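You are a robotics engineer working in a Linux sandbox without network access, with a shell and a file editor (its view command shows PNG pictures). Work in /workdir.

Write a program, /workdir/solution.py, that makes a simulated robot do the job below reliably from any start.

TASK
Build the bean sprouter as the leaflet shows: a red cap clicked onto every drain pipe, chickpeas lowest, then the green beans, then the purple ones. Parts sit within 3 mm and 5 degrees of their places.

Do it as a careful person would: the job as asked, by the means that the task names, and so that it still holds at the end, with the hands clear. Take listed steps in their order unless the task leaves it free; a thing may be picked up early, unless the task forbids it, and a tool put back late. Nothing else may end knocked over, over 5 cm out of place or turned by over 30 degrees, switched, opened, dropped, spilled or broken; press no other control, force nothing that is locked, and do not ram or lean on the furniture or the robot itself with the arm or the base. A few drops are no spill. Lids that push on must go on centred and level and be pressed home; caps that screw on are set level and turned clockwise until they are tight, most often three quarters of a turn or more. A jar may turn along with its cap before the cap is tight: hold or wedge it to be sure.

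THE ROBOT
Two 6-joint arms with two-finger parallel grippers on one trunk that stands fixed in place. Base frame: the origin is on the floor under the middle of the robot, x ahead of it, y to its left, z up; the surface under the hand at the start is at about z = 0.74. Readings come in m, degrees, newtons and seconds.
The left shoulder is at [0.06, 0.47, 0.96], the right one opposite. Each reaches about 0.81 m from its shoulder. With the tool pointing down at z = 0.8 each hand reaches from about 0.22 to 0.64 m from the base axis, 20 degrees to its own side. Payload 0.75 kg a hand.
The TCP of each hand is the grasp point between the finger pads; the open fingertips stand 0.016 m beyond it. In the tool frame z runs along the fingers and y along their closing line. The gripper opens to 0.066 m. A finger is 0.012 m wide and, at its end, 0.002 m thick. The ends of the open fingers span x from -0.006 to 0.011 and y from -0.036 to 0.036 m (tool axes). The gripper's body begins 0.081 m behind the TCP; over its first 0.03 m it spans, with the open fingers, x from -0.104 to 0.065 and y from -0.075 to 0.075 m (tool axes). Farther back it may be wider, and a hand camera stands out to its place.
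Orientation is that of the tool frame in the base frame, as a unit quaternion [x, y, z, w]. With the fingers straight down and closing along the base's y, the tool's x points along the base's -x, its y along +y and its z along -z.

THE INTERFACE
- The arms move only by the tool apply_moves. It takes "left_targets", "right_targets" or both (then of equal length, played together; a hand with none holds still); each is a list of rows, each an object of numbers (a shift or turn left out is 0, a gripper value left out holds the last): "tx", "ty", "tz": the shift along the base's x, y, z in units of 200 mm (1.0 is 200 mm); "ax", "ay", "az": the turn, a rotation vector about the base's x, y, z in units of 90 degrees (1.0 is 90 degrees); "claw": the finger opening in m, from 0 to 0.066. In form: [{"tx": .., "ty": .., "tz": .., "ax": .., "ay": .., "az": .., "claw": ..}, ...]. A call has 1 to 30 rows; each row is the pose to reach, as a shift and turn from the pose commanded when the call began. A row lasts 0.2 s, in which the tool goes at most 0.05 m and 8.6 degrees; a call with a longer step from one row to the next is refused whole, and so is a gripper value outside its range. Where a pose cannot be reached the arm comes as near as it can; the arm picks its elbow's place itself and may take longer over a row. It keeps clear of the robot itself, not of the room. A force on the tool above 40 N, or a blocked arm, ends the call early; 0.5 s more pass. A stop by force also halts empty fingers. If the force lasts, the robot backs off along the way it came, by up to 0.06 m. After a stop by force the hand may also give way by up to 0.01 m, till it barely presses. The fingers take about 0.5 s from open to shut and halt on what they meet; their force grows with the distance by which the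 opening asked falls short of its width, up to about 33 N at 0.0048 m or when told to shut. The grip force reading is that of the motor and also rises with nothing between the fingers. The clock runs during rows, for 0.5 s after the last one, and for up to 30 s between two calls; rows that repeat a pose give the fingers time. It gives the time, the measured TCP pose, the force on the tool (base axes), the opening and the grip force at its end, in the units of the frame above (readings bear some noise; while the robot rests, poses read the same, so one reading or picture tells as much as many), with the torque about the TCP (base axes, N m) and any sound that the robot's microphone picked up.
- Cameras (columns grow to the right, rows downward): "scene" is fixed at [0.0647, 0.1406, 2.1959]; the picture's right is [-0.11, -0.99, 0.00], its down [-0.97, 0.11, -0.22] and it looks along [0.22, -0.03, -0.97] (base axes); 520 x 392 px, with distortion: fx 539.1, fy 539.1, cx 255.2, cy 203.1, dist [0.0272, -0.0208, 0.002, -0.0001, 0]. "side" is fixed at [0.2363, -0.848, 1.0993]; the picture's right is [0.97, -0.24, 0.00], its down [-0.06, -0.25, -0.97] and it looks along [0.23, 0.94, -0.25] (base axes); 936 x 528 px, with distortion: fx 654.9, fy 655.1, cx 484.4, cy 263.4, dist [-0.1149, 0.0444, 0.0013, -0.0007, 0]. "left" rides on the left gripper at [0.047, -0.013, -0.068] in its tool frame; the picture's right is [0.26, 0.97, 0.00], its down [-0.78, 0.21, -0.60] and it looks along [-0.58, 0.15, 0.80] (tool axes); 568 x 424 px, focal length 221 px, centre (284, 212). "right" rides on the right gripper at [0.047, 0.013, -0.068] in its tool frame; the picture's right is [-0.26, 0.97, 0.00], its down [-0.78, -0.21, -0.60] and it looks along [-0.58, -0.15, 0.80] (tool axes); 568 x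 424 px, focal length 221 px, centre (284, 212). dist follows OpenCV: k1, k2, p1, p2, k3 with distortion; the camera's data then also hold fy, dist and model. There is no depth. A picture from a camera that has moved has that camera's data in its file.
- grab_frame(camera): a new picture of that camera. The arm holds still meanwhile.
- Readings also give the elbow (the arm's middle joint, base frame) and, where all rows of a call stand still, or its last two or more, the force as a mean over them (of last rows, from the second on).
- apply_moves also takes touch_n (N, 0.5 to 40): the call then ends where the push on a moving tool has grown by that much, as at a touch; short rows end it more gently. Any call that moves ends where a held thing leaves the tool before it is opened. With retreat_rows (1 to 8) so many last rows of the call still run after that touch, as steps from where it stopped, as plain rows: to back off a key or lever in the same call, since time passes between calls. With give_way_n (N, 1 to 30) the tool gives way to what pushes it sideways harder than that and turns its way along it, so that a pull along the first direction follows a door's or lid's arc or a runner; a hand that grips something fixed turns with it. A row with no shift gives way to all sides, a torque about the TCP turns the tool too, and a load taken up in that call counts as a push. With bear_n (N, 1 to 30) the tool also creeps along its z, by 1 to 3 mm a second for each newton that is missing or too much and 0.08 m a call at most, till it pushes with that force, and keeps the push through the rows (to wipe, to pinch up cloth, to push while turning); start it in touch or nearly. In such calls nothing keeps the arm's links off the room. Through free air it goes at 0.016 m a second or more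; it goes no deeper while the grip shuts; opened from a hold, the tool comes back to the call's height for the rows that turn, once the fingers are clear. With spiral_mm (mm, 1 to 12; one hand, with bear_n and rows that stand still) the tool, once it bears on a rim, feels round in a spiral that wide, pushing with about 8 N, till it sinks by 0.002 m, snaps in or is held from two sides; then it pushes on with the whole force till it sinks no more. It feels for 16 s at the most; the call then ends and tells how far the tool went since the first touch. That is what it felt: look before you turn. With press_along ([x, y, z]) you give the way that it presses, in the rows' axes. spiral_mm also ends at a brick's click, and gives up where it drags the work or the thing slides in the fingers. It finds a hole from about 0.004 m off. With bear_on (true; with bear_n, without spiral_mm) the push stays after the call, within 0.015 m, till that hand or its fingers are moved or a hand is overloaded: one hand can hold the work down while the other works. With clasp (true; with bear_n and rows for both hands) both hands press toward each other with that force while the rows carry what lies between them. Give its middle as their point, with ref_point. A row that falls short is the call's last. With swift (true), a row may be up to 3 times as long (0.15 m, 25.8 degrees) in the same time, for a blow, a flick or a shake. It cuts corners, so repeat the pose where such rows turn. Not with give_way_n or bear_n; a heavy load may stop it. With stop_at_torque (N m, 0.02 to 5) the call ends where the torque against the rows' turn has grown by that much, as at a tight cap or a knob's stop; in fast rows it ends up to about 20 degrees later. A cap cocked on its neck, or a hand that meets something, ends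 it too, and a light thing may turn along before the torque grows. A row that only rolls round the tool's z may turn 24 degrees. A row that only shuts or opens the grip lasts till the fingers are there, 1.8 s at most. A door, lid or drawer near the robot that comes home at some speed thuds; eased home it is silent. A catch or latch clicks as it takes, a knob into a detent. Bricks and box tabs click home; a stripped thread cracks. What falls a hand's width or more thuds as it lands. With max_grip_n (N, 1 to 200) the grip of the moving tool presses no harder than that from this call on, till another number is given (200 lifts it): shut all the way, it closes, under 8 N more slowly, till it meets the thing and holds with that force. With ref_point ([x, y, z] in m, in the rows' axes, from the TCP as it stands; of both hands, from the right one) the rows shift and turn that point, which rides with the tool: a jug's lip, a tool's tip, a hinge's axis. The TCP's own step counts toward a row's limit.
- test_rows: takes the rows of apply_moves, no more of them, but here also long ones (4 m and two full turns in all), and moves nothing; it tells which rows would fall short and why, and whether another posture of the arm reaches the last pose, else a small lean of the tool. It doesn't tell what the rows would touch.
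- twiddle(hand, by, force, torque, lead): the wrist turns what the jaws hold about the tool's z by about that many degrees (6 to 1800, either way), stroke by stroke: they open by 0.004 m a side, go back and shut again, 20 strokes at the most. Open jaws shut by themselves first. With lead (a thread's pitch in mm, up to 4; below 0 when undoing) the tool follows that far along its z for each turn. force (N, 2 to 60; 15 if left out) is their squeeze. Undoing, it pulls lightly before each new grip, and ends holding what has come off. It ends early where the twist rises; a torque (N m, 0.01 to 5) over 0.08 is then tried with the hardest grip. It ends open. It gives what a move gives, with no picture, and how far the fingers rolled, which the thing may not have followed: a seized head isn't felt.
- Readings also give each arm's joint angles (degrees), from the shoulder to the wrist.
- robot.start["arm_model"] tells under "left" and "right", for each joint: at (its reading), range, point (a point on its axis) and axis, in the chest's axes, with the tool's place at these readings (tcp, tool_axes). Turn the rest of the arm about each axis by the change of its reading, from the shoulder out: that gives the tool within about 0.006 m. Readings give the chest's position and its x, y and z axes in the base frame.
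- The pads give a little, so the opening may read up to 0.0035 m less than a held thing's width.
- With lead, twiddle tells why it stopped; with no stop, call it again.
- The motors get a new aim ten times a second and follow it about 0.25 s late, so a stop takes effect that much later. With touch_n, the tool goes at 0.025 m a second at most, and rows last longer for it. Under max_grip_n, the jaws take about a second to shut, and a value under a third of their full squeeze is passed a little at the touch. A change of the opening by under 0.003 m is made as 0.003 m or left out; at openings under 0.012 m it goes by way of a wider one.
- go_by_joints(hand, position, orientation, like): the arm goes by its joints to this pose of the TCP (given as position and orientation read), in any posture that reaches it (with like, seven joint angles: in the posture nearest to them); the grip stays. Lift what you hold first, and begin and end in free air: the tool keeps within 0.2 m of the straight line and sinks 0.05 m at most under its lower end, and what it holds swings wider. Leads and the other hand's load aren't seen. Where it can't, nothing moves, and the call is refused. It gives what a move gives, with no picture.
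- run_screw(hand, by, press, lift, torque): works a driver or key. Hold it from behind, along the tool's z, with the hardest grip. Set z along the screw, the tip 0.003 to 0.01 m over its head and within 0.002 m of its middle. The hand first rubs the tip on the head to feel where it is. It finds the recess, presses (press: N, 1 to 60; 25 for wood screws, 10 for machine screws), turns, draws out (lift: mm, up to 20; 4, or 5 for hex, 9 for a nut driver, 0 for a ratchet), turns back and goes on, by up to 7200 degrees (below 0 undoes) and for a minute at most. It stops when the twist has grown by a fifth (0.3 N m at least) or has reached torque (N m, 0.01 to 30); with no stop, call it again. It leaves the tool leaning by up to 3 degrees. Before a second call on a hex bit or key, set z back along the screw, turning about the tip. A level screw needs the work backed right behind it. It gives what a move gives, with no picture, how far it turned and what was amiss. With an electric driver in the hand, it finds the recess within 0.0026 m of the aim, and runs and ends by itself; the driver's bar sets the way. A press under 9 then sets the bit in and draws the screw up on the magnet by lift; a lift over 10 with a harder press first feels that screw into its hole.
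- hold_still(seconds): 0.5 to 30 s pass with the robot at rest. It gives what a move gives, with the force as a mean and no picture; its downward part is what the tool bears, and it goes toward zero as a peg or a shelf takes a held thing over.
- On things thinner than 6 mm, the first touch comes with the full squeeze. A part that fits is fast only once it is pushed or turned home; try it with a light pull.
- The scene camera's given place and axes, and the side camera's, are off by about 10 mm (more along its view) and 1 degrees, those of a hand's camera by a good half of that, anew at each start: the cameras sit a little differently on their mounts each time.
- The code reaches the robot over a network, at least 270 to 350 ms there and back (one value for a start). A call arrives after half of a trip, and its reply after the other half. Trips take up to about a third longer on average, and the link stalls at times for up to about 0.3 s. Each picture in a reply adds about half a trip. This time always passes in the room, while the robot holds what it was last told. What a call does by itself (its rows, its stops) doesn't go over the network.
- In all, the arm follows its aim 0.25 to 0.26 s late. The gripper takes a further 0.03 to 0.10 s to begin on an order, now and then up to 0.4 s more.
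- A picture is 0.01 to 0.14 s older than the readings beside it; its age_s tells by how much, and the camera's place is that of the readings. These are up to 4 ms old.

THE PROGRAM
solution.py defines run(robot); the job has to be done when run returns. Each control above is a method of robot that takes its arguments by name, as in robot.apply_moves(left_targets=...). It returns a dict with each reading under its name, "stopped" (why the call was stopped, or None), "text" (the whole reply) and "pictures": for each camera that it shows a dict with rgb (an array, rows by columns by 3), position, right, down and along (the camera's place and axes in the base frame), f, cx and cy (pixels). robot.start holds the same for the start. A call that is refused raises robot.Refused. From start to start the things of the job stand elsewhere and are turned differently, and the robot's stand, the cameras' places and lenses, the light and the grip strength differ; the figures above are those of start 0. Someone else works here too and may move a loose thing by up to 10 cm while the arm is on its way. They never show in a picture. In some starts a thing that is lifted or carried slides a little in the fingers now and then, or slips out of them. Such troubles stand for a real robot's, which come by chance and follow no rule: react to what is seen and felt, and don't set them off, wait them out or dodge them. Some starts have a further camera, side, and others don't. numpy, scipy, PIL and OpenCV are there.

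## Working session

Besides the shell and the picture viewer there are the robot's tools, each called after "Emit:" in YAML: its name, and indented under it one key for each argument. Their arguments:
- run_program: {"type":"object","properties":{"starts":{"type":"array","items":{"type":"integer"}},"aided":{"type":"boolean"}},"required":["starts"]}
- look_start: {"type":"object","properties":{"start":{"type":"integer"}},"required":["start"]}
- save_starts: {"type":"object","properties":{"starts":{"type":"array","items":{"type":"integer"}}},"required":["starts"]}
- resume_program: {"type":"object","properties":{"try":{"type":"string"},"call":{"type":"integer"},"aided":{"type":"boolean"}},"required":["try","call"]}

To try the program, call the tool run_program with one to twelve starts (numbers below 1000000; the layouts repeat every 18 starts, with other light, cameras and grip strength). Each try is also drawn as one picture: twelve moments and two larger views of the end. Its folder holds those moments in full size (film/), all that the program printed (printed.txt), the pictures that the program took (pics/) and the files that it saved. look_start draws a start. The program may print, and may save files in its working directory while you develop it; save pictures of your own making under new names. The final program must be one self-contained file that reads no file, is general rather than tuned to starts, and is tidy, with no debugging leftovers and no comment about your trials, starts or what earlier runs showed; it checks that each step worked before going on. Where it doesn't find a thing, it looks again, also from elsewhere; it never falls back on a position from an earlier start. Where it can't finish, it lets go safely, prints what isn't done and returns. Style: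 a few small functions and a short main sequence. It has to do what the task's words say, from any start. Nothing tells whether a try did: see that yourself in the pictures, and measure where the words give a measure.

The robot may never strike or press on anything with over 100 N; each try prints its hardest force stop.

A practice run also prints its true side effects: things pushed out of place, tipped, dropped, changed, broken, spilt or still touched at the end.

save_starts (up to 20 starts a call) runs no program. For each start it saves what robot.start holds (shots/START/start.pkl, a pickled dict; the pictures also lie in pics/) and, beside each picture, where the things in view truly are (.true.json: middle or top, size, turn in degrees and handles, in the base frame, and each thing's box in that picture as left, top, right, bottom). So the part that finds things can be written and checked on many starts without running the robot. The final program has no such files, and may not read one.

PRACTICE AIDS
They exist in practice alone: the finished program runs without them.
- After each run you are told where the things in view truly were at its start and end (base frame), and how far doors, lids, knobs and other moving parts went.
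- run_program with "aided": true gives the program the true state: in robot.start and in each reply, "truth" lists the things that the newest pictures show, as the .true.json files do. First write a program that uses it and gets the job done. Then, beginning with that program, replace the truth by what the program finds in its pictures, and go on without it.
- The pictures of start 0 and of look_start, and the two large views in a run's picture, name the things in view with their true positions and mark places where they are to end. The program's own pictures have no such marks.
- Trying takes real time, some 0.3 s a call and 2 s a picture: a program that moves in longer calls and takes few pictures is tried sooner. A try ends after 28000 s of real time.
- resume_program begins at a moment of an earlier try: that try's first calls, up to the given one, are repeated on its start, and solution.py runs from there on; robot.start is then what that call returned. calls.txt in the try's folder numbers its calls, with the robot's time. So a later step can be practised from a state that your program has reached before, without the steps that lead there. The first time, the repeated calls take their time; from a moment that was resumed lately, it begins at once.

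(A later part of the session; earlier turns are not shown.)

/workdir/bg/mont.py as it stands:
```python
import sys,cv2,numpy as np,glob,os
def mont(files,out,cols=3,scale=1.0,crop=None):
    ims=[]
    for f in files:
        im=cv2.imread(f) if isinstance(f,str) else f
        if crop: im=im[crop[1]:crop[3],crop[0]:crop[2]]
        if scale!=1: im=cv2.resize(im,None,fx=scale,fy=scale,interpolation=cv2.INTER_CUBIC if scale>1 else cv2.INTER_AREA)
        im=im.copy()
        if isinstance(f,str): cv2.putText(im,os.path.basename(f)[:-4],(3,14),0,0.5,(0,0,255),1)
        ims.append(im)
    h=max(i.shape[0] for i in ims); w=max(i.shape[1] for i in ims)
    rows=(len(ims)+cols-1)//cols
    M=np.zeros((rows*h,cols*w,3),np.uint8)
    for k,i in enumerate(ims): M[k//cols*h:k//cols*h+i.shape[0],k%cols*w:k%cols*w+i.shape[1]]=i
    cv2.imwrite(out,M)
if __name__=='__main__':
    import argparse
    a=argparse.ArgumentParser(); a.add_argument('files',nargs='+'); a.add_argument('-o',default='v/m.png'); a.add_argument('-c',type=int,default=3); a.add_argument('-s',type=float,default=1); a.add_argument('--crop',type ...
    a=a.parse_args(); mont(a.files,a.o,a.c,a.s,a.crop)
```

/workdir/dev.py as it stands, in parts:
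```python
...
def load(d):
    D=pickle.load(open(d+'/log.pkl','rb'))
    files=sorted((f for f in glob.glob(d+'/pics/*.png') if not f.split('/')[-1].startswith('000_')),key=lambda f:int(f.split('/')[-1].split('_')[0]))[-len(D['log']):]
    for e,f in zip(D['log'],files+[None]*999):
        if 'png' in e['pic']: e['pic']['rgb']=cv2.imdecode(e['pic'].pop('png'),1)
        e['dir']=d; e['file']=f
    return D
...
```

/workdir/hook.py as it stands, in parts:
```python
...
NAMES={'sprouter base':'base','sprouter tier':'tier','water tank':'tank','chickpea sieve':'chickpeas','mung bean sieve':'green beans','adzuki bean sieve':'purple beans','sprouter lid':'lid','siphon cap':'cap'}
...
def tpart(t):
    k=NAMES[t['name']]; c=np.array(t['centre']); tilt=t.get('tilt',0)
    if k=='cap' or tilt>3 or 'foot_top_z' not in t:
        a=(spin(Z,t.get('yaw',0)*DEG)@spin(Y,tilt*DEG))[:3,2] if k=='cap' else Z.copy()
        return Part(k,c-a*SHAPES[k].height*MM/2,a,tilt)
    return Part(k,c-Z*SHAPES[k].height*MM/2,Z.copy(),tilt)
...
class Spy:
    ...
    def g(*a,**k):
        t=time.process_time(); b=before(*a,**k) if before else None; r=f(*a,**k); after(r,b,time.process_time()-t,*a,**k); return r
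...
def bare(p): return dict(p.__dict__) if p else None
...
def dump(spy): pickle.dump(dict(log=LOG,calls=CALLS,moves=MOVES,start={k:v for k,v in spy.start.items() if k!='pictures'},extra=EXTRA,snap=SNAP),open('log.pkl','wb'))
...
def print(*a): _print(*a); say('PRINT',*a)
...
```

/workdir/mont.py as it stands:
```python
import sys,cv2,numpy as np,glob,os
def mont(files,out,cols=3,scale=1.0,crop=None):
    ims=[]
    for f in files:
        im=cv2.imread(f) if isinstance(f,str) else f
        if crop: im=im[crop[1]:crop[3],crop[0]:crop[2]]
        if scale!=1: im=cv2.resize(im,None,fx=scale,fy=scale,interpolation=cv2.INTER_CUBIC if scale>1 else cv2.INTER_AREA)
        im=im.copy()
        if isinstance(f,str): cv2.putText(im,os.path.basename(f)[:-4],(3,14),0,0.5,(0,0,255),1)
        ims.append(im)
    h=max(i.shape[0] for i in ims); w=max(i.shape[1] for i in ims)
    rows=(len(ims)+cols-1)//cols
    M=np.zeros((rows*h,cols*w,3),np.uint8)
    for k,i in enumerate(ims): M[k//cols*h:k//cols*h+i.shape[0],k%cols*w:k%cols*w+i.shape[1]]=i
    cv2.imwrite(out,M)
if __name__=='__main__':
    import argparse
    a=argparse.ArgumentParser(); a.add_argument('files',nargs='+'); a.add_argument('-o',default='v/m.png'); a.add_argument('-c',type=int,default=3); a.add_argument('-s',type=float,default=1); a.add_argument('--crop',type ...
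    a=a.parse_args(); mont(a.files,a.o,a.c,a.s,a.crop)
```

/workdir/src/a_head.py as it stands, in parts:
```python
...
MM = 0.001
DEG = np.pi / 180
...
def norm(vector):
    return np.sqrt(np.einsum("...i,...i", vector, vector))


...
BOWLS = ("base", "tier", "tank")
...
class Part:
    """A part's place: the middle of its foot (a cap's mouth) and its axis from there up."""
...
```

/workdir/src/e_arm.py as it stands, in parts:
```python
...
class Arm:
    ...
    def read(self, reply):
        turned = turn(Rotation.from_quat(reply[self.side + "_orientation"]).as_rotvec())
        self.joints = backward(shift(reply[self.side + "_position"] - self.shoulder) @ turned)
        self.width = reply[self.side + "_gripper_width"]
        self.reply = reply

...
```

```bash
cd /workdir && cat src/c_cap.py src/d_survey.py hook.py dev.py build.py ed.py tq.sh pc.py; ls runs | tail -8; ls runs/017_start0 | head
```

```text
# ---------------------------------------------------------------- caps in a picture

def redness(rgb):
    return rgb @ np.float32([1, -2.2, 1.2])


def red_spots(view, level):
    """The pixels at the middle of the compact red patches that are about as large as a cap."""
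    smooth = cv2.GaussianBlur(view.rgb, (0, 0), 0.7)
    red = redness(smooth)
    labels, _ = ndimage.label((red > 0.2 * smooth[..., 0]) & (red > 20))
    spots = []
    for label, box in enumerate(ndimage.find_objects(labels), 1):
        patch = ndimage.binary_fill_holes(labels[box] == label)
        pixels = np.argwhere(patch)[:, ::-1] + [box[1].start, box[0].start]
        pixel = pixels.mean(0)
        size = (view.on_level(pixel, level) - view.eye) @ view.pose[:3, 2] / MM / view.focal[0]
        r, g, b = np.median(smooth[box][patch], 0)
        compact = np.mean(norm(pixels - pixel) ** 2) < 0.3 * len(pixels)
        if size > 0 and 150 < len(pixels) * size ** 2 < 1100 and compact and g - b > -0.12 * (r - g):
            spots.append(pixel)
    return spots


def cap_edge(view, middle):
    """Points on the outline of the cap around a place."""
    size = view.focal[0] * MM / ((middle - view.eye) @ view.pose[:3, 2])
    steps = np.arange(3 * size, 22 * size, 0.25)
    rays = view.project(middle) + ring(90)[:, None, :2, 0] * steps[:, None]
    red = sample(redness(cv2.GaussianBlur(view.rgb, (0, 0), 0.6)), rays)
    fall = -ndimage.gaussian_filter1d(red, 2, axis=1, order=1)
    inside = np.cumsum(red < 0.2 * np.median(red[:, :8]), axis=1) < 8
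    later = np.maximum.accumulate((red * inside)[:, ::-1], axis=1)[:, ::-1]
    edge = rays[np.arange(90), (fall * inside * (later <= red + 5)).argmax(1)]
    return edge[(edge > 1).all(1) & (edge < np.array(view.rgb.shape[1::-1]) - 2).all(1)]


def beyond_hull(points, edge):
    """How far the edge points lie outside the points' convex hull."""
    points = points.reshape(-1, 2)
    hull = points[cv2.convexHull(points.astype(np.float32), returnPoints=False)[:, 0]]
    normals = unit(np.roll(hull, -1, 0) - hull)[:, ::-1] * [1, -1]
    return ((edge[:, None] - hull) * normals).sum(-1).max(1)


def fit_cap(view, edge, guess, spread):
    """Fits a cap's outline to edge points; spread is the guess's doubt (3 shifts, 2 turns in its frame).
    Seen from an end, the glossy wall mirrors the table, so the end's own outline counts as well."""
    facing = unit(view.eye - guess.middle) @ guess.axis
    outlines = [slice(3)] + [slice(1, 3) if facing > 0 else slice(1)] * int(abs(facing) > np.cos(30 * DEG))

    def posed(change):
        axis = (guess.frame @ turn(np.r_[change[3:], 0]))[:3, 2]
        return replace(guess, foot=guess.middle + change[:3] - axis * norm(guess.top - guess.middle), axis=axis)

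    def misfit(values):
        circles = view.project(posed(values[:5] * spread).outline(32)[0])
        offs = np.array([beyond_hull(circles[some], edge) for some in outlines]) + 0.3 + 0.2 * values[5]
        off = offs[abs(offs).argmin(0), np.arange(len(edge))]
        return np.r_[1.5 * off / (1 + (off / 0.7) ** 2) ** 0.375, values]

    fit = least_squares(misfit, np.zeros(6), max_nfev=25)
    cap = posed(fit.x[:5] * spread)
    return replace(cap, quality=float(np.mean(abs(fit.fun[:-6]) < 0.8)) - 0.01 * (fit.x ** 2).sum()), fit.cost


def hole_misfit(view, cap):
    """How badly the darkness of the end that faces the camera agrees with its being the mouth."""
    facing = unit(view.eye - cap.middle) @ cap.axis
    end = cap.top if facing > 0 else cap.foot
    red = cv2.GaussianBlur(view.rgb[..., 0], (0, 0), 1.0)
    around = view.project(end + (cap.frame @ ring(12))[:, :3, 0] * 5.7 * MM)
    dark = 1 - sample(red, view.project(end)[None, None]).item() / np.median(sample(red, around[None]))
    return np.clip(abs(facing) * 4 - 1, 0, 1) * np.clip((dark - 0.25) * np.sign(facing) * 8, -1, 1)


def resting_caps(view, pixel, edge, level):
    """The ways in which a cap seen at a pixel may rest on a level, each with its misfit."""
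    axes = [Z, -Z] + list(ring(8)[:, :3, 0])
    for axis in axes:
        middle = view.on_level(pixel, level + (12 if axis[2] else 9) * MM)
        spread = np.r_[8 * MM, 8 * MM, 0.5 * MM, 0.3 * DEG if axis[2] else 40 * DEG, 0.3 * DEG]
        cap, misfit = fit_cap(view, edge, Part("cap", middle - axis * 12 * MM, axis), spread)
        yield misfit + 12 * hole_misfit(view, cap), cap


def find_cap(view, near, within, levels):
    """The cap that rests on one of the levels nearest to a place, or None."""
    spots = [view.on_level(pixel, near[2]) for pixel in red_spots(view, near[2])]
    for spot in sorted(spots, key=lambda spot: norm(spot - near)):
        edge = cap_edge(view, spot)
        if norm(spot - near) < within and len(edge) > 45:
            ways = [way for level in levels for way in resting_caps(view, edge.mean(0), edge, level)]
            cap = min(ways, key=lambda way: way[0])[1]
            if cap.quality > GOOD:
                return cap
    return None


# ---------------------------------------------------------------- the table as a whole

AREA = flat_grid((0.18, -0.68), (0.78, 0.68), 2.5 * MM)
BOARD_HALF = np.array([0.1675, 0.145])


def find_boards(view):
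    """The poses of the two rectangles of a board's size that cover the most wood."""
    turns = spin(Z, np.arange(-30, 30.1, 1.5) * DEG)
    grids = [carry(shift(0.48 * X) @ pose, flat_grid((-0.4, -0.7), (0.4, 0.7), 2.5 * MM)) for pose in turns]
    wood = np.array([(tint_scores(view, grid, BOARD, 0, WOOD) - 0.6).clip(-0.1, 0.1) for grid in grids])
    wood = ndimage.uniform_filter(wood, np.r_[1, np.round(BOARD_HALF / (1.25 * MM)).astype(int) | 1])
    for _ in range(2):
        way, row, column = np.unravel_index(wood.argmax(), wood.shape)
        yield shift(grids[way][row, column]) @ turns[way]
        wood -= [norm(grid - grids[way][row, column]) < 0.25 for grid in grids]


def spot_parts(view, bench, kinds):
    """The parts of the given kinds that a picture of the whole table shows beside the stack."""
    parts, free = [], bench.likely(AREA) * ~bench.behind_stack(view, AREA)
    for kind, shape in list(SHAPES.items())[:-1]:
        scores = part_scores(view, shape, AREA, BOARD) if kind in kinds else 0
        scores *= np.where(bench.over_boards(AREA) < 0, 0.6, 1) if kind == "base" else 1
        for _ in range(kinds.count(kind)):
            best = np.unravel_index((scores * free).argmax(), free.shape)
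            if scores[best] * free[best] > 0.05:
                parts.append(Part(kind, AREA[best] + bench.level(AREA[best]) * Z, Z, scores[best] * free[best]))
                free *= norm(AREA - AREA[best]) > (shape.radius + 35) * MM
    for pixel in red_spots(view, BOARD + 9 * MM) if "cap" in kinds else ():
        spot = view.on_level(pixel, BOARD + 9 * MM)
        if bench.likely(spot) > 0.3 and not bench.behind_stack(view, spot, 0):
            parts.append(Part("cap", spot + (bench.level(spot) - spot[2]) * Z, Z, bench.likely(spot)))
    return parts
# dev only
import pickle, time, traceback, copy, sys
np.set_printoptions(linewidth=200,suppress=True,precision=1)
NAMES={'sprouter base':'base','sprouter tier':'tier','water tank':'tank','chickpea sieve':'chickpeas','mung bean sieve':'green beans','adzuki bean sieve':'purple beans','sprouter lid':'lid','siphon cap':'cap'}
LOG=[]; CALLS=[]; MOVES=[]; TRUTH=[None]; EXTRA={}; SNAP={}; TRACE=[]; SPY=[None]; T0=time.time()
def say(*a):
    s=SPY[0]; line='%d|%.0f '%((s.n,s.t) if s else (0,0))+' '.join('%.2f'%x if isinstance(x,(float,np.floating)) else str(x) for x in a); TRACE.append(line)
    if s: open('trace.txt','a').write(line+'\n')
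def tpart(t):
    k=NAMES[t['name']]; c=np.array(t['centre']); tilt=t.get('tilt',0)
    if k=='cap' or tilt>3 or 'foot_top_z' not in t:
        a=(spin(Z,t.get('yaw',0)*DEG)@spin(Y,tilt*DEG))[:3,2] if k=='cap' else Z.copy()
        return Part(k,c-a*SHAPES[k].height*MM/2,a,tilt)
    return Part(k,c-Z*SHAPES[k].height*MM/2,Z.copy(),tilt)
def true(p):
    c=[tpart(t) for t in TRUTH[0] or [] if NAMES.get(t['name'])==p.kind]
    c=min(c,key=lambda q:norm(q.middle-p.middle),default=None)
    return c if c and norm(c.middle-p.middle)<.12 else None
def vs(p):
    t=true(p); return '%s %s lean %.1f q %.2f'%(p.kind,(p.middle/MM).round(),p.lean/DEG,p.quality)+(' err %s tilt %d'%((p.middle-t.middle)/MM,t.quality) if t else '')
class Spy:
    def __init__(s,robot): s.robot=robot; s.start=robot.start; s.Refused=robot.Refused; s.n=0; s.t=0; s.tag=''; TRUTH[0]=robot.start.get('truth'); SPY[0]=s
    def __getattr__(s,name):
        def call(**kw):
            s.n+=1; r=getattr(s.robot,name)(**kw); s.t=r.get('t',s.t)
            if name=='grab_frame':
                p=dict(r['pictures'][kw['camera']]); p.pop('rgb')
                LOG.append(dict(n=s.n,cam=kw['camera'],pic=p,truth=r.get('truth'),tag='/'.join(f.name for f in traceback.extract_stack()[-8:] if f.name in('sight','locate','pick','hover','sight_stack','line_up','scene_view','overviews'))))
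                TRUTH[0]=r.get('truth')
            else:
                odd=[l for l in r['text'].splitlines() if not l.startswith(('t:','left_','right_','chest','left joints','right joints','stops so far')) and 'joints allow' not in l]
                if r.get('stopped') or odd: say('  !!',name,r.get('stopped'),[l for l in odd if l!=r.get('stopped')])
                CALLS.append(dict(n=s.n,name=name,kw=kw,r={k:v for k,v in r.items() if k not in('pictures','text','truth')},stack=[f.name for f in traceback.extract_stack()[-16:] if f.name!='g']))
            return r
        return call
def wrap(name,after,before=None,owner=None):
    f=getattr(owner,name) if owner else globals()[name]
    def g(*a,**k):
        t=time.process_time(); b=before(*a,**k) if before else None; r=f(*a,**k); after(r,b,time.process_time()-t,*a,**k); return r
    setattr(owner,name,g) if owner else globals().__setitem__(name,g)
def bare(p): return dict(p.__dict__) if p else None
def tilt(pose): return 'tilt %.0f'%(angle(pose[:3,2],-Z)/DEG)
def off(arm,pose): return '%s %s'%((origin(arm.pose)-origin(pose))/MM,rotvec(arm.pose@inv(pose))/DEG)
def rel(bench,p):
    a,b=true(p),bench.stack and true(bench.bowl)
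    return 'TRUE rel %s tilt %d'%((a.middle-b.middle-Z*(a.shape.height-b.shape.height)*MM/2)/MM,a.quality) if a and b else ''
wrap('follow',lambda r,b,t,s,path,learn=True:MOVES.append(dict(n=s.robot.n,side=s.side,q0=b[0],path=path,lag=b[1],q=s.joints.copy(),learn=learn,held=s.held and s.held.kind,force=s.reply[s.side+'_force'])),lambda s,*a,**k:(s.joints.copy(),s.lag.copy()),Arm)
wrap('look',lambda v,b,t,s:LOG[-1].update(joints=v.joints,pose=v.pose,held=bare(s.held),tool=s.pose),None,Arm)
wrap('settle',lambda r,b,t,s,goal,w:say('   settle',s.robot.n-b,off(s,goal)),lambda s,*a:s.robot.n,Arm)
wrap('press',lambda r,b,t,s,goal,f:say('   press',f,off(s,goal),s.snapped,s.width/MM),None,Arm)
wrap('grip',lambda r,b,t,s,o:say('   grip',o/MM,s.width/MM),None,Arm)
wrap('sight',lambda r,b,t,arm,bench,m,att,w:say(' sight',arm.side,att,r and vs(r.moved(arm.camera(arm.joints))),r and (r.moved(arm.camera(arm.joints)).middle-m.middle)/MM,'cpu',t))
def cal(places,b,t,bench,scene,spotted,p0,S):
    EXTRA['cal']=dict(spotted=spotted,places=places,S={a.side:s for a,s in S.items()})
    if sum(map(len,S.values()))%12==0: say(' adjust cpu',t,[(a.flaws/FLAWS,np.sqrt((sighting_misfit(a,a.flaws,places,S[a])**2).mean(0))) for a in bench.arms if S[a]],bench.scene_flaws/SCENE_FLAWS)
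wrap('adjust',cal)
def refitted(r,b,t,arm,bench,p,w): LOG[-1].update(guess=b,fit=bare(p),ok=r,within=w,levels=bench.levels(p.middle),below=bare(bench.stack and bench.bowl)); say('  refit',arm.side,r,vs(p),'moved',(p.foot-b['foot'])/MM,rel(bench,p) if bench.stack and norm((p.foot-bench.bowl.foot)[:2])<.05 else '','cpu',t)
wrap('refit',refitted,lambda arm,bench,p,w:bare(p))
wrap('measure_held',lambda f,b,t,arm,v,d:say('  held',vs(f),'shift',(f.middle-b.middle)@arm.pose[:3,:3]/MM,(f.axis-b.axis)@arm.pose[:3,:3]/DEG,'w',arm.width/MM),lambda arm,v,d:arm.held.moved(arm.pose))
wrap('plan_grasp',lambda r,b,t,bench,p,*a:p in bench.loose and a[2:]!=(0,) and say('  plan',p.kind,r[0],r[1] and r[1].side,r[1] and tilt(r[2])))
wrap('move_stack',lambda r,b,t,bench,bowl:say('  stack moved',(bench.bowl.foot-b)/MM),lambda bench,bowl:bench.bowl.foot)
LAST=[None]
wrap('fit_round',lambda r,b,t,*a:LAST.__setitem__(0,r))
def lined(r,b,t,arm,bench,pose,seat):
    held=arm.held.moved(LOG[-1]['tool']); f=LAST[0]
    if bench.stack: LOG[-1].update(fit=bare(f),guess=b); say('  line',tilt(r),vs(f),'moved',(f.top-Part(**b).top)/MM,rel(bench,held),'est',(held.foot-f.foot)/MM)
wrap('line_up',lined,lambda arm,bench,pose,seat:bare(bench.stack and bench.bowl))
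wrap('slide',lambda r,b,t,s,goal,step=.012,learn=True:learn or say('   down',off(s,goal),s.snapped),None,Arm)
wrap('release',lambda r,b,t,arm,bench,*a:say('  release',b),lambda arm,bench,*a:(arm.held.moved(arm.pose).foot/MM,bench.stack and (arm.held.moved(arm.pose).foot-bench.bowl.foot)/MM,'F',arm.reply[arm.side+'_force']))
def snap(bench,tag):
    SNAP[bench.robot.n]=pickle.dumps(dict(tag=tag,boards=bench.boards,scene_flaws=bench.scene_flaws,stack=[bare(p) for p in bench.stack],loose=[bare(p) for p in bench.loose],
        arms=[{k:(bare(v) if k=='held' else [(w.free,w.focal,w.centre) for w in v] if k=='views' else v) for k,v in a.__dict__.items() if k not in('robot','reply')} for a in bench.arms])); dump(bench.robot)
def restore(robot,folder,n):
    D=pickle.loads(pickle.load(open('/workdir/runs/'+folder+'/log.pkl','rb'))['snap'][n]); b=Bench.__new__(Bench); b.robot=robot; robot.n=n; b.arms=[]
    b.boards,b.scene_flaws,b.stack,b.loose=D['boards'],D['scene_flaws'],[Part(**p) for p in D['stack']],[Part(**p) for p in D['loose']]
    for d in D['arms']:
        a=Arm.__new__(Arm); a.__dict__.update(d); a.robot=robot; a.held=a.held and Part(**a.held); a.reply=robot.start; vs_=[]
        for free,focal,centre in d['views']: v=View.__new__(View); v.free,v.focal,v.centre=free,focal,centre; vs_.append(v)
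        a.views=vs_; b.arms.append(a)
    return b
wrap('add',lambda r,b,t,bench,k:say('DONE',k,'real %.0f'%(time.time()-T0)),lambda bench,k:(say('STEP',k),snap(bench,k)))
wrap('mount',lambda *a:0,lambda arm,bench,seat:snap(bench,'mount'))
def dump(spy): pickle.dump(dict(log=LOG,calls=CALLS,moves=MOVES,start={k:v for k,v in spy.start.items() if k!='pictures'},extra=EXTRA,snap=SNAP),open('log.pkl','wb'))
_print=print
def print(*a): _print(*a); say('PRINT',*a)
def devrun(f):
    def run(robot):
        spy=Spy(robot)
        try: f(spy)
        except Exception: print(traceback.format_exc()[-500:])
        dump(spy); print('calls',spy.n,'pics',len(LOG),'real %.0f'%(time.time()-T0))
    return run
run=devrun(run)
import glob,pickle,json,sys,time
for f in sorted(glob.glob('/workdir/src/*.py'))+['/workdir/hook.py']: exec(compile(open(f).read(),f,'exec'))
import builtins; print=builtins.print
from mont import mont
def load(d):
    D=pickle.load(open(d+'/log.pkl','rb'))
    files=sorted((f for f in glob.glob(d+'/pics/*.png') if not f.split('/')[-1].startswith('000_')),key=lambda f:int(f.split('/')[-1].split('_')[0]))[-len(D['log']):]
    for e,f in zip(D['log'],files+[None]*999):
        if 'png' in e['pic']: e['pic']['rgb']=cv2.imdecode(e['pic'].pop('png'),1)
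        e['dir']=d; e['file']=f
    return D
def eview(e):
    if 'rgb' not in e['pic']: e['pic']['rgb']=cv2.imread(e['file'])[:,:,::-1]
    return View(e['pic'],e['pose'] if 'pose' in e else camera_pose(e['pic']),e.get('joints'))
class Fake:
    def __init__(s,start): s.start=start
def draw(view,parts,scale=1,crop=None,points=None):
    im=cv2.resize(view.rgb[:,:,::-1].astype(np.uint8),None,fx=scale,fy=scale,interpolation=cv2.INTER_CUBIC)
    for p in parts:
        P=p.outline(40 if p.kind!='cap' else 16)[0]; uv=view.project(P); ok=~p.hides(P,view.eye) if p.kind!='cap' else np.ones(uv.shape[:2],bool)
        for u in uv[ok]: cv2.circle(im,tuple(np.clip((u+.5)*scale-.5,-99,9999).round().astype(int)),1,(255,0,255) if p.kind!='cap' else (0,255,0),-1)
    if points is not None:
        for u in view.project(points): cv2.circle(im,tuple(np.clip((u+.5)*scale-.5,-99,9999).round().astype(int)),1,(0,255,255),-1)
    if crop is not None: im=im[max(crop[1],0)*scale:crop[3]*scale,max(crop[0],0)*scale:crop[2]*scale]
    return im
import glob,sys
s=''.join(open(f).read() for f in sorted(glob.glob('/workdir/src/*.py')))
for f in sys.argv[1:]: s+='\n\n'+open(f).read()
open('/workdir/solution.py','w').write(s); compile(s,'solution.py','exec'); print(len(s.splitlines()),'lines')
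def sub(f,a,b):
    f=f if '.' in f else __import__('glob').glob('/workdir/src/%s_*.py'%f)[0]
    s=open(f).read(); assert s.count(a)==1,(f,a,s.count(a)); open(f,'w').write(s.replace(a,b))
def cut(f,a,b,new):
    p=f if '.' in f else __import__('glob').glob('/workdir/src/%s_*.py'%f)[0]; s=open(p).read(); i=s.index(a); j=s.index(b,i) if b else len(s); open(p,'w').write(s[:i]+new+s[j:])
#!/bin/bash
./tr.sh $1 $2 $3 200 | grep -e 'line' -e 'TRUE' -e 'down' -e PRINT -e DONE -e press -e False -e '!!' | sed -E 's/the commanded pose.*//; s/ moved \[[^]]*\]//; s/\[[0-9]+ -?[0-9]+ [0-9]+\]//; s/((down|press [0-9]+) \[[^]]*\]) \[[^]]*\]/\1/; s/tilt [0-9]+ TRUE rel/T/; s/refit (.)[a-z]+/\1/; s/ +/ /g; s/ True//; s/lean /l/; s/tilt /t/g' | cut -c1-110
"""pc.py cols run n.. : crops around the logged fit, raw and with the fit"""
exec(open('dev.py').read())
ims=[]; cols=int(sys.argv[1])
for a in sys.argv[2:]:
    if '_' in a: D=load('runs/'+a); E={e['n']:e for e in D['log']}; continue
    e=E[abs(int(a))]; v=eview(e); f=Part(**e['fit']) if e.get('fit') else Part(**e['held']).moved(e['tool']); parts=[f]
    uv=v.project(f.outline(24)[0]).reshape(-1,2); c=uv.mean(0); h=max(np.ptp(uv,axis=0).max()*.62,40)
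    im=draw(v,parts if '-' not in a else [],3); im=cv2.getRectSubPix(im,(int(6*h),int(6*h)),tuple(map(float,c*3))); im=cv2.resize(im,(480,480),interpolation=cv2.INTER_AREA)
    cv2.putText(im,a+' '+e['tag'],(5,15),0,.5,(0,255,255),1); ims.append(im)
mont(ims,'v/m.png',cols,1)
015_start12
015_start7
015_start8
016_start8
017_start0
017_start10
017_start3
017_start7
calls.txt
film
film.png
log.pkl
pics
printed.txt
solution.py
trace.txt
```

```bash
cd /workdir && export OMP_NUM_THREADS=1 OPENBLAS_NUM_THREADS=1; cat > t22.py <<'E'
exec(open('dev.py').read())
for r in sys.argv[1:]:
    D=load('runs/'+r); seen={}
    for e in D['log']:
        for t in e['truth'] or []:
            if t['name'] in NAMES: seen[(t['name'],t.get('id'),round(t['centre'][2],2) if t['name'] in('sprouter tier','siphon cap') else 0)]=t
    b=[t for t in seen.values() if t['name']=='sprouter base'][0]
    print(r,b)
    for t in sorted(seen.values(),key=lambda t:t['centre'][2]):
        d=(np.array(t['centre'])-b['centre'])/MM
        if norm(d[:2])<12: print('  ',t['name'],d,t.get('tilt'),{k:v for k,v in t.items() if k not in('name','centre','box','size','yaw','tilt','foot_top_z')})
E
python3 t22.py 017_start0 017_start7 | cut -c1-260
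```

```text
017_start0 {'name': 'sprouter base', 'centre': [0.327, 0.043, 0.762], 'size': [0.124, 0.124, 0.045], 'yaw': -122.0, 'tilt': 0, 'foot_top_z': [0.74, 0.785]}
   sprouter base [0. 0. 0.] 0 {}
   siphon cap [-1.  0. 33.] 0 {}
   chickpea sieve [-1.  1. 35.] 0 {}
   sprouter tier [-1.  0. 39.] 0 {}
   siphon cap [-1. -1. 71.] 0 {}
   mung bean sieve [ 0. -1. 73.] 0 {}
   sprouter tier [-1. -1. 77.] 0 {}
   siphon cap [ 0.  2. 99.] 2 {}
   siphon cap [ -2.  -1. 109.] 0 {}
   adzuki bean sieve [ -1.  -3. 111.] 0 {}
   sprouter tier [ -2.  -1. 115.] 0 {}
   siphon cap [  0.  -2. 141.] 3 {}
   siphon cap [ -2.  -2. 147.] 0 {}
   water tank [ -2.  -2. 153.] 0 {}
   sprouter tier [ -2.   0. 155.] 1 {}
   siphon cap [ -2.  -2. 176.] 2 {}
   sprouter lid [ -3.  -2. 187.] 0 {}
017_start7 {'name': 'sprouter base', 'centre': [0.324, 0.039, 0.762], 'size': [0.124, 0.124, 0.045], 'yaw': -152.0, 'tilt': 0, 'foot_top_z': [0.74, 0.785]}
   sprouter base [0. 0. 0.] 0 {}
   siphon cap [ 0. -1. 33.] 0 {}
   chickpea sieve [ 0.  1. 35.] 0 {}
   sprouter tier [ 0. -1. 39.] 0 {}
   siphon cap [ 1. -1. 71.] 0 {}
   mung bean sieve [ 1.  0. 73.] 0 {}
   sprouter tier [ 1. -1. 77.] 0 {}
   siphon cap [  2.  -1. 109.] 0 {}
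   adzuki bean sieve [  4.  -1. 111.] 0 {}
   sprouter tier [  2.  -1. 115.] 0 {}
   siphon cap [ -1.   0. 141.] 1 {}
   siphon cap [  2.   0. 147.] 0 {}
   water tank [  2.   0. 153.] 0 {}
   sprouter tier [ -1.  -1. 156.] 1 {}
   siphon cap [  2.   1. 175.] 1 {}
   sprouter lid [  1.   1. 187.] 0 {}
```

View /workdir/runs/017_start0/film.png

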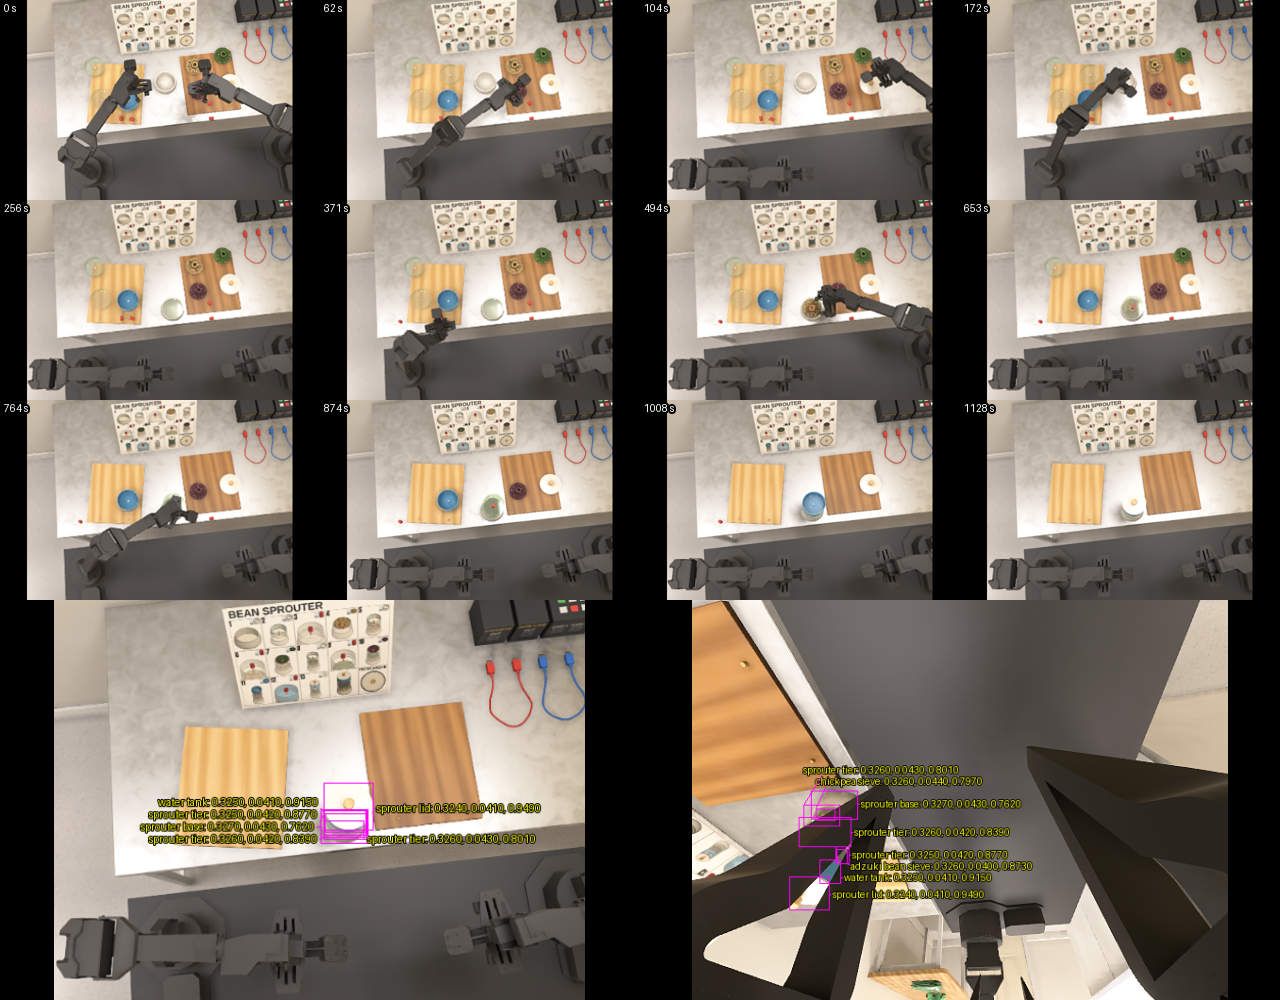

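```bash
cd /workdir && export OMP_NUM_THREADS=1 OPENBLAS_NUM_THREADS=1; cat > t23.py <<'E'
"""collect the pictures of the stack with truth"""
exec(open('dev.py').read())
out=[]
for r in sys.argv[1:]:
    D=load('runs/'+r); last={}
    for e in D['log']:
        if e['cam']=='scene' or not e.get('fit') or e['fit']['kind']=='cap' or 'sight/' in e['tag']+'/' : continue
        T=[tpart(t) for t in e['truth'] if t['name'] in NAMES]; f=Part(**e['fit']); g=Part(**e['guess'])
        base=[t for t in T if t.kind=='base']
        c=[t for t in T if t.kind==f.kind]; t=min(c,key=lambda t:norm(t.middle-g.middle),default=None)
        if t is None or g.foot[2]<.765 and f.kind!='base' or f.kind=='base' and 'pick' in e['tag']: continue
        e['t']=bare(t); e['T']=[bare(t) for t in T]; e['run']=r; e.pop('truth'); out.append(e)
        print(r[9:],e['n'],e['cam'][0],e['tag'],f.kind,'w',e.get('within'),'tilt',t.quality,'| lean %.1f q %.2f'%(f.lean/DEG,f.quality),(f.middle-t.middle)/MM) if 0 else 0
pickle.dump(out,open('stackpics.pkl','wb'))
import collections; print(collections.Counter((e['tag'],e['fit']['kind'],e['t']['quality']>2) for e in out))
E
python3 t23.py 017_start0 017_start7 017_start3 017_start10
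```

```text
Counter({('line_up', 'tier', False): 120, ('locate', 'tank', True): 52, ('pick', 'tank', True): 46, ('line_up', 'tier', True): 45, ('locate', 'green beans', True): 45, ('pick', 'green beans', True): 40, ('sight_stack/locate', 'tier', False): 39, ('locate', 'tier', True): 34, ('pick', 'tier', True): 30, ('locate', 'purple beans', False): 20, ('pick', 'purple beans', False): 15, ('locate', 'tier', False): 11, ('locate', 'base', False): 10, ('line_up', 'base', False): 5, ('locate', 'green beans', False): 5, ('sight_stack/locate', 'tier', True): 5, ('sight_stack/locate', 'base', False): 4, ('locate', 'chickpeas', False): 4, ('sight_stack/locate', 'tank', False): 4, ('line_up', 'tank', False): 4, ('locate', 'tank', False): 3, ('locate', 'lid', False): 2, ('pick', 'tier', False): 1, ('pick', 'green beans', False): 1, ('pick', 'tank', False): 1})
```

```bash
cd /workdir && export OMP_NUM_THREADS=1 OPENBLAS_NUM_THREADS=1; cat > t24.py <<'E'
exec(open('dev.py').read())
S=pickle.load(open('stackpics.pkl','rb'))
for e in S:
    f,t=Part(**e['fit']),Part(**e['t'])
    if 'locate' in e['tag'] and t.quality<3 and f.kind in BOWLS+('lid',): print(e['run'][9:],e['n'],e['cam'][0],e['tag'][:6],f.kind,'z%.0f'%(t.foot[2]/MM),'w%.0f'%(e['within']/MM),'| l%.1f q%.2f'%(f.lean/DEG,f.quality),(f.top-t.top)/MM if e['ok'] else 'no')
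E
python3 t24.py | paste - - | column -t -s$'\t'
```

```text
bash: column: command not found
```

```bash
cd /workdir && export OMP_NUM_THREADS=1 OPENBLAS_NUM_THREADS=1; python3 t24.py | paste - - 
```

```text
0 65 l locate base z740 w30 | l0.5 q0.70 [ 9.  -2.4  0.1]	0 81 l locate base z740 w4 | l1.6 q0.76 [ 9.2 -3.6 -0.4]
0 88 l sight_ base z740 w3 | l1.6 q0.75 [ 9.1 -3.7 -0.4]	0 108 l locate tier z779 w4 | l1.4 q0.66 [ 9.2 -4.4  0.2]
0 136 l sight_ tier z779 w3 | l2.8 q0.58 [ 7.4 -3.2 -0.9]	0 151 l sight_ tier z779 w3 | l1.4 q0.64 [ 8.8 -3.8 -1.8]
0 175 l sight_ tier z779 w3 | l0.4 q0.61 [ 8.9 -3.8 -1.7]	0 200 r sight_ tier z779 w3 | l0.3 q0.53 [10.2 -1.8  0.6]
0 226 l sight_ tier z779 w3 | l0.4 q0.50 [ 9.6 -4.  -1.8]	0 244 l locate tier z817 w4 | l0.7 q0.60 [10.4 -4.3 -1.9]
0 268 r sight_ tier z817 w3 | l0.5 q0.60 [10.1 -2.8 -0.7]	0 294 r sight_ tier z817 w3 | l0.0 q0.00 no
0 296 r sight_ tier z817 w3 | l1.1 q0.50 [10.2 -1.5 -1.1]	0 327 l sight_ tier z817 w3 | l0.6 q0.57 [ 9.5 -3.9 -1.7]
0 344 l locate tier z855 w4 | l1.0 q0.64 [ 8.6 -4.8 -1.7]	0 369 r sight_ tier z855 w3 | l0.8 q0.61 [ 9.9 -1.9 -0. ]
0 393 r sight_ tier z855 w3 | l0.8 q0.55 [10.4 -2.1 -0.4]	0 436 l sight_ tier z855 w3 | l0.5 q0.58 [ 9.5 -5.  -1.9]
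0 454 l locate tank z893 w4 | l0.3 q0.85 [ 9.1 -4.8 -1.8]	0 461 l sight_ tank z893 w3 | l0.4 q0.85 [ 8.8 -4.9 -1.6]
0 486 r sight_ tank z893 w3 | l0.4 q0.53 [ 9.9 -1.2 -0.6]	0 506 r locate lid z931 w4 | l0.4 q0.68 [10.2 -1.4 -0.7]
7 85 l locate base z740 w30 | l1.1 q0.66 [ 2.  -2.7  0.1]	7 105 l locate base z740 w4 | l1.4 q0.70 [ 1.2 -4.3  0.8]
7 112 l sight_ base z740 w3 | l0.2 q0.67 [ 1.7 -4.4 -0. ]	7 128 l locate tier z779 w4 | l1.0 q0.68 [ 1.7 -3.3  0.8]
7 152 l sight_ tier z779 w3 | l0.2 q0.66 [ 1.8 -3.5  0.1]	7 176 r sight_ tier z779 w3 | l1.0 q0.54 [ 4.3 -2.3  0.4]
7 202 l sight_ tier z779 w3 | l1.4 q0.50 [ 1.8 -4.5 -0.1]	7 222 l locate tier z817 w4 | l0.1 q0.65 [ 2.5 -3.3 -0.6]
7 249 l sight_ tier z817 w3 | l0.9 q0.60 [ 2.  -3.6 -0.5]	7 273 r sight_ tier z817 w3 | l0.0 q0.00 no
7 275 r sight_ tier z817 w3 | l0.0 q0.00 no	7 277 r sight_ tier z817 w110 | l0.0 q0.00 no
7 279 r sight_ tier z817 w110 | l0.0 q0.00 no	7 288 l sight_ tier z817 w3 | l0.2 q0.53 [ 2.2 -4.4 -0.3]
7 295 r sight_ tier z817 w3 | l2.1 q0.47 [ 2.  -4.7 -3.2]	7 321 l sight_ tier z817 w3 | l1.6 q0.48 [ 2.5 -4.2 -0.8]
7 341 l locate tier z855 w4 | l0.1 q0.63 [ 2.  -3.7 -0.4]	7 365 r sight_ tier z855 w3 | l0.7 q0.57 [ 2.7 -2.2 -0.3]
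7 390 r sight_ tier z855 w3 | l1.5 q0.55 [ 3.3 -4.8 -0.6]	7 548 l sight_ tier z855 w3 | l0.7 q0.55 [ 1.8 -4.3 -0.4]
7 565 l locate tank z893 w4 | l0.4 q0.82 [ 2.7 -3.8 -1.6]	7 590 r sight_ tank z893 w3 | l0.7 q0.80 [ 3.5 -1.8 -0.3]
7 613 r sight_ tank z893 w3 | l0.6 q0.58 [ 3.  -1.9 -0.8]	7 630 r locate lid z931 w4 | l0.8 q0.79 [ 2.7 -2.2 -0.7]
3 64 l locate base z740 w30 | l0.5 q0.71 [5.6 0.3 0.6]	3 81 l locate base z740 w4 | l1.1 q0.66 [ 6.  -0.5  2. ]
3 88 l sight_ base z740 w3 | l1.4 q0.66 [5.8 0.3 2.3]	3 104 l locate tier z779 w4 | l2.6 q0.59 [8.4 1.2 2.1]
3 121 l locate tier z779 w4 | l0.4 q0.63 [6.4 0.2 1.7]	3 145 l sight_ tier z779 w3 | l1.4 q0.66 [5.6 0.3 1.5]
3 169 r sight_ tier z779 w3 | l3.0 q0.61 [ 4.9 -0.3  1.3]	3 196 l sight_ tier z779 w3 | l0.0 q0.00 no
3 198 l sight_ tier z779 w3 | l2.8 q0.51 [ 4.8 -0.1  1.7]	3 216 l locate tier z817 w4 | l0.1 q0.55 [5.8 1.6 1.6]
3 243 l sight_ tier z817 w3 | l0.7 q0.60 [5.3 1.2 1.3]	3 271 r sight_ tier z817 w3 | l0.4 q0.49 [4.9 0.6 0.9]
3 317 l sight_ tier z817 w3 | l0.8 q0.50 [6.1 1.9 1.2]	3 335 l locate tier z855 w4 | l0.7 q0.63 [6.7 2.1 1.4]
3 362 l sight_ tier z855 w3 | l0.6 q0.60 [6.8 2.1 1.2]	3 397 l sight_ tier z855 w3 | l0.7 q0.52 [6.1 1.5 1.5]
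3 541 l sight_ tier z855 w3 | l0.7 q0.57 [5.6 1.8 1.3]	3 559 l locate tank z893 w4 | l0.3 q0.77 [7.  1.2 1.3]
10 62 r locate base z740 w30 | l1.1 q0.74 [1.  0.1 1.7]	10 81 r locate base z740 w30 | l0.9 q0.76 [ 0.8 -0.3  1.5]
10 100 r locate base z740 w30 | l0.9 q0.70 [0.5 0.3 2. ]	10 119 r locate base z740 w4 | l0.4 q0.75 [2.1 0.4 3. ]
10 127 l sight_ base z740 w3 | l0.8 q0.75 [-0.8 -1.8  2.3]	10 144 l locate tier z779 w4 | l0.6 q0.59 [-0.2 -0.   0.6]
10 171 l sight_ tier z779 w3 | l0.4 q0.58 [-0.5  0.3 -0.3]	10 205 r sight_ tier z779 w3 | l2.3 q0.56 [ 2.7 -0.7  2.6]
10 230 l sight_ tier z779 w3 | l4.3 q0.53 [ 2.5 -1.   3.8]	
```

```bash
cd /workdir && export OMP_NUM_THREADS=1 OPENBLAS_NUM_THREADS=1; python3 pc.py 3 017_start7 -273 -275 -295 017_start10 -205 -230 017_start3 -196
```

```text
(no output)
```

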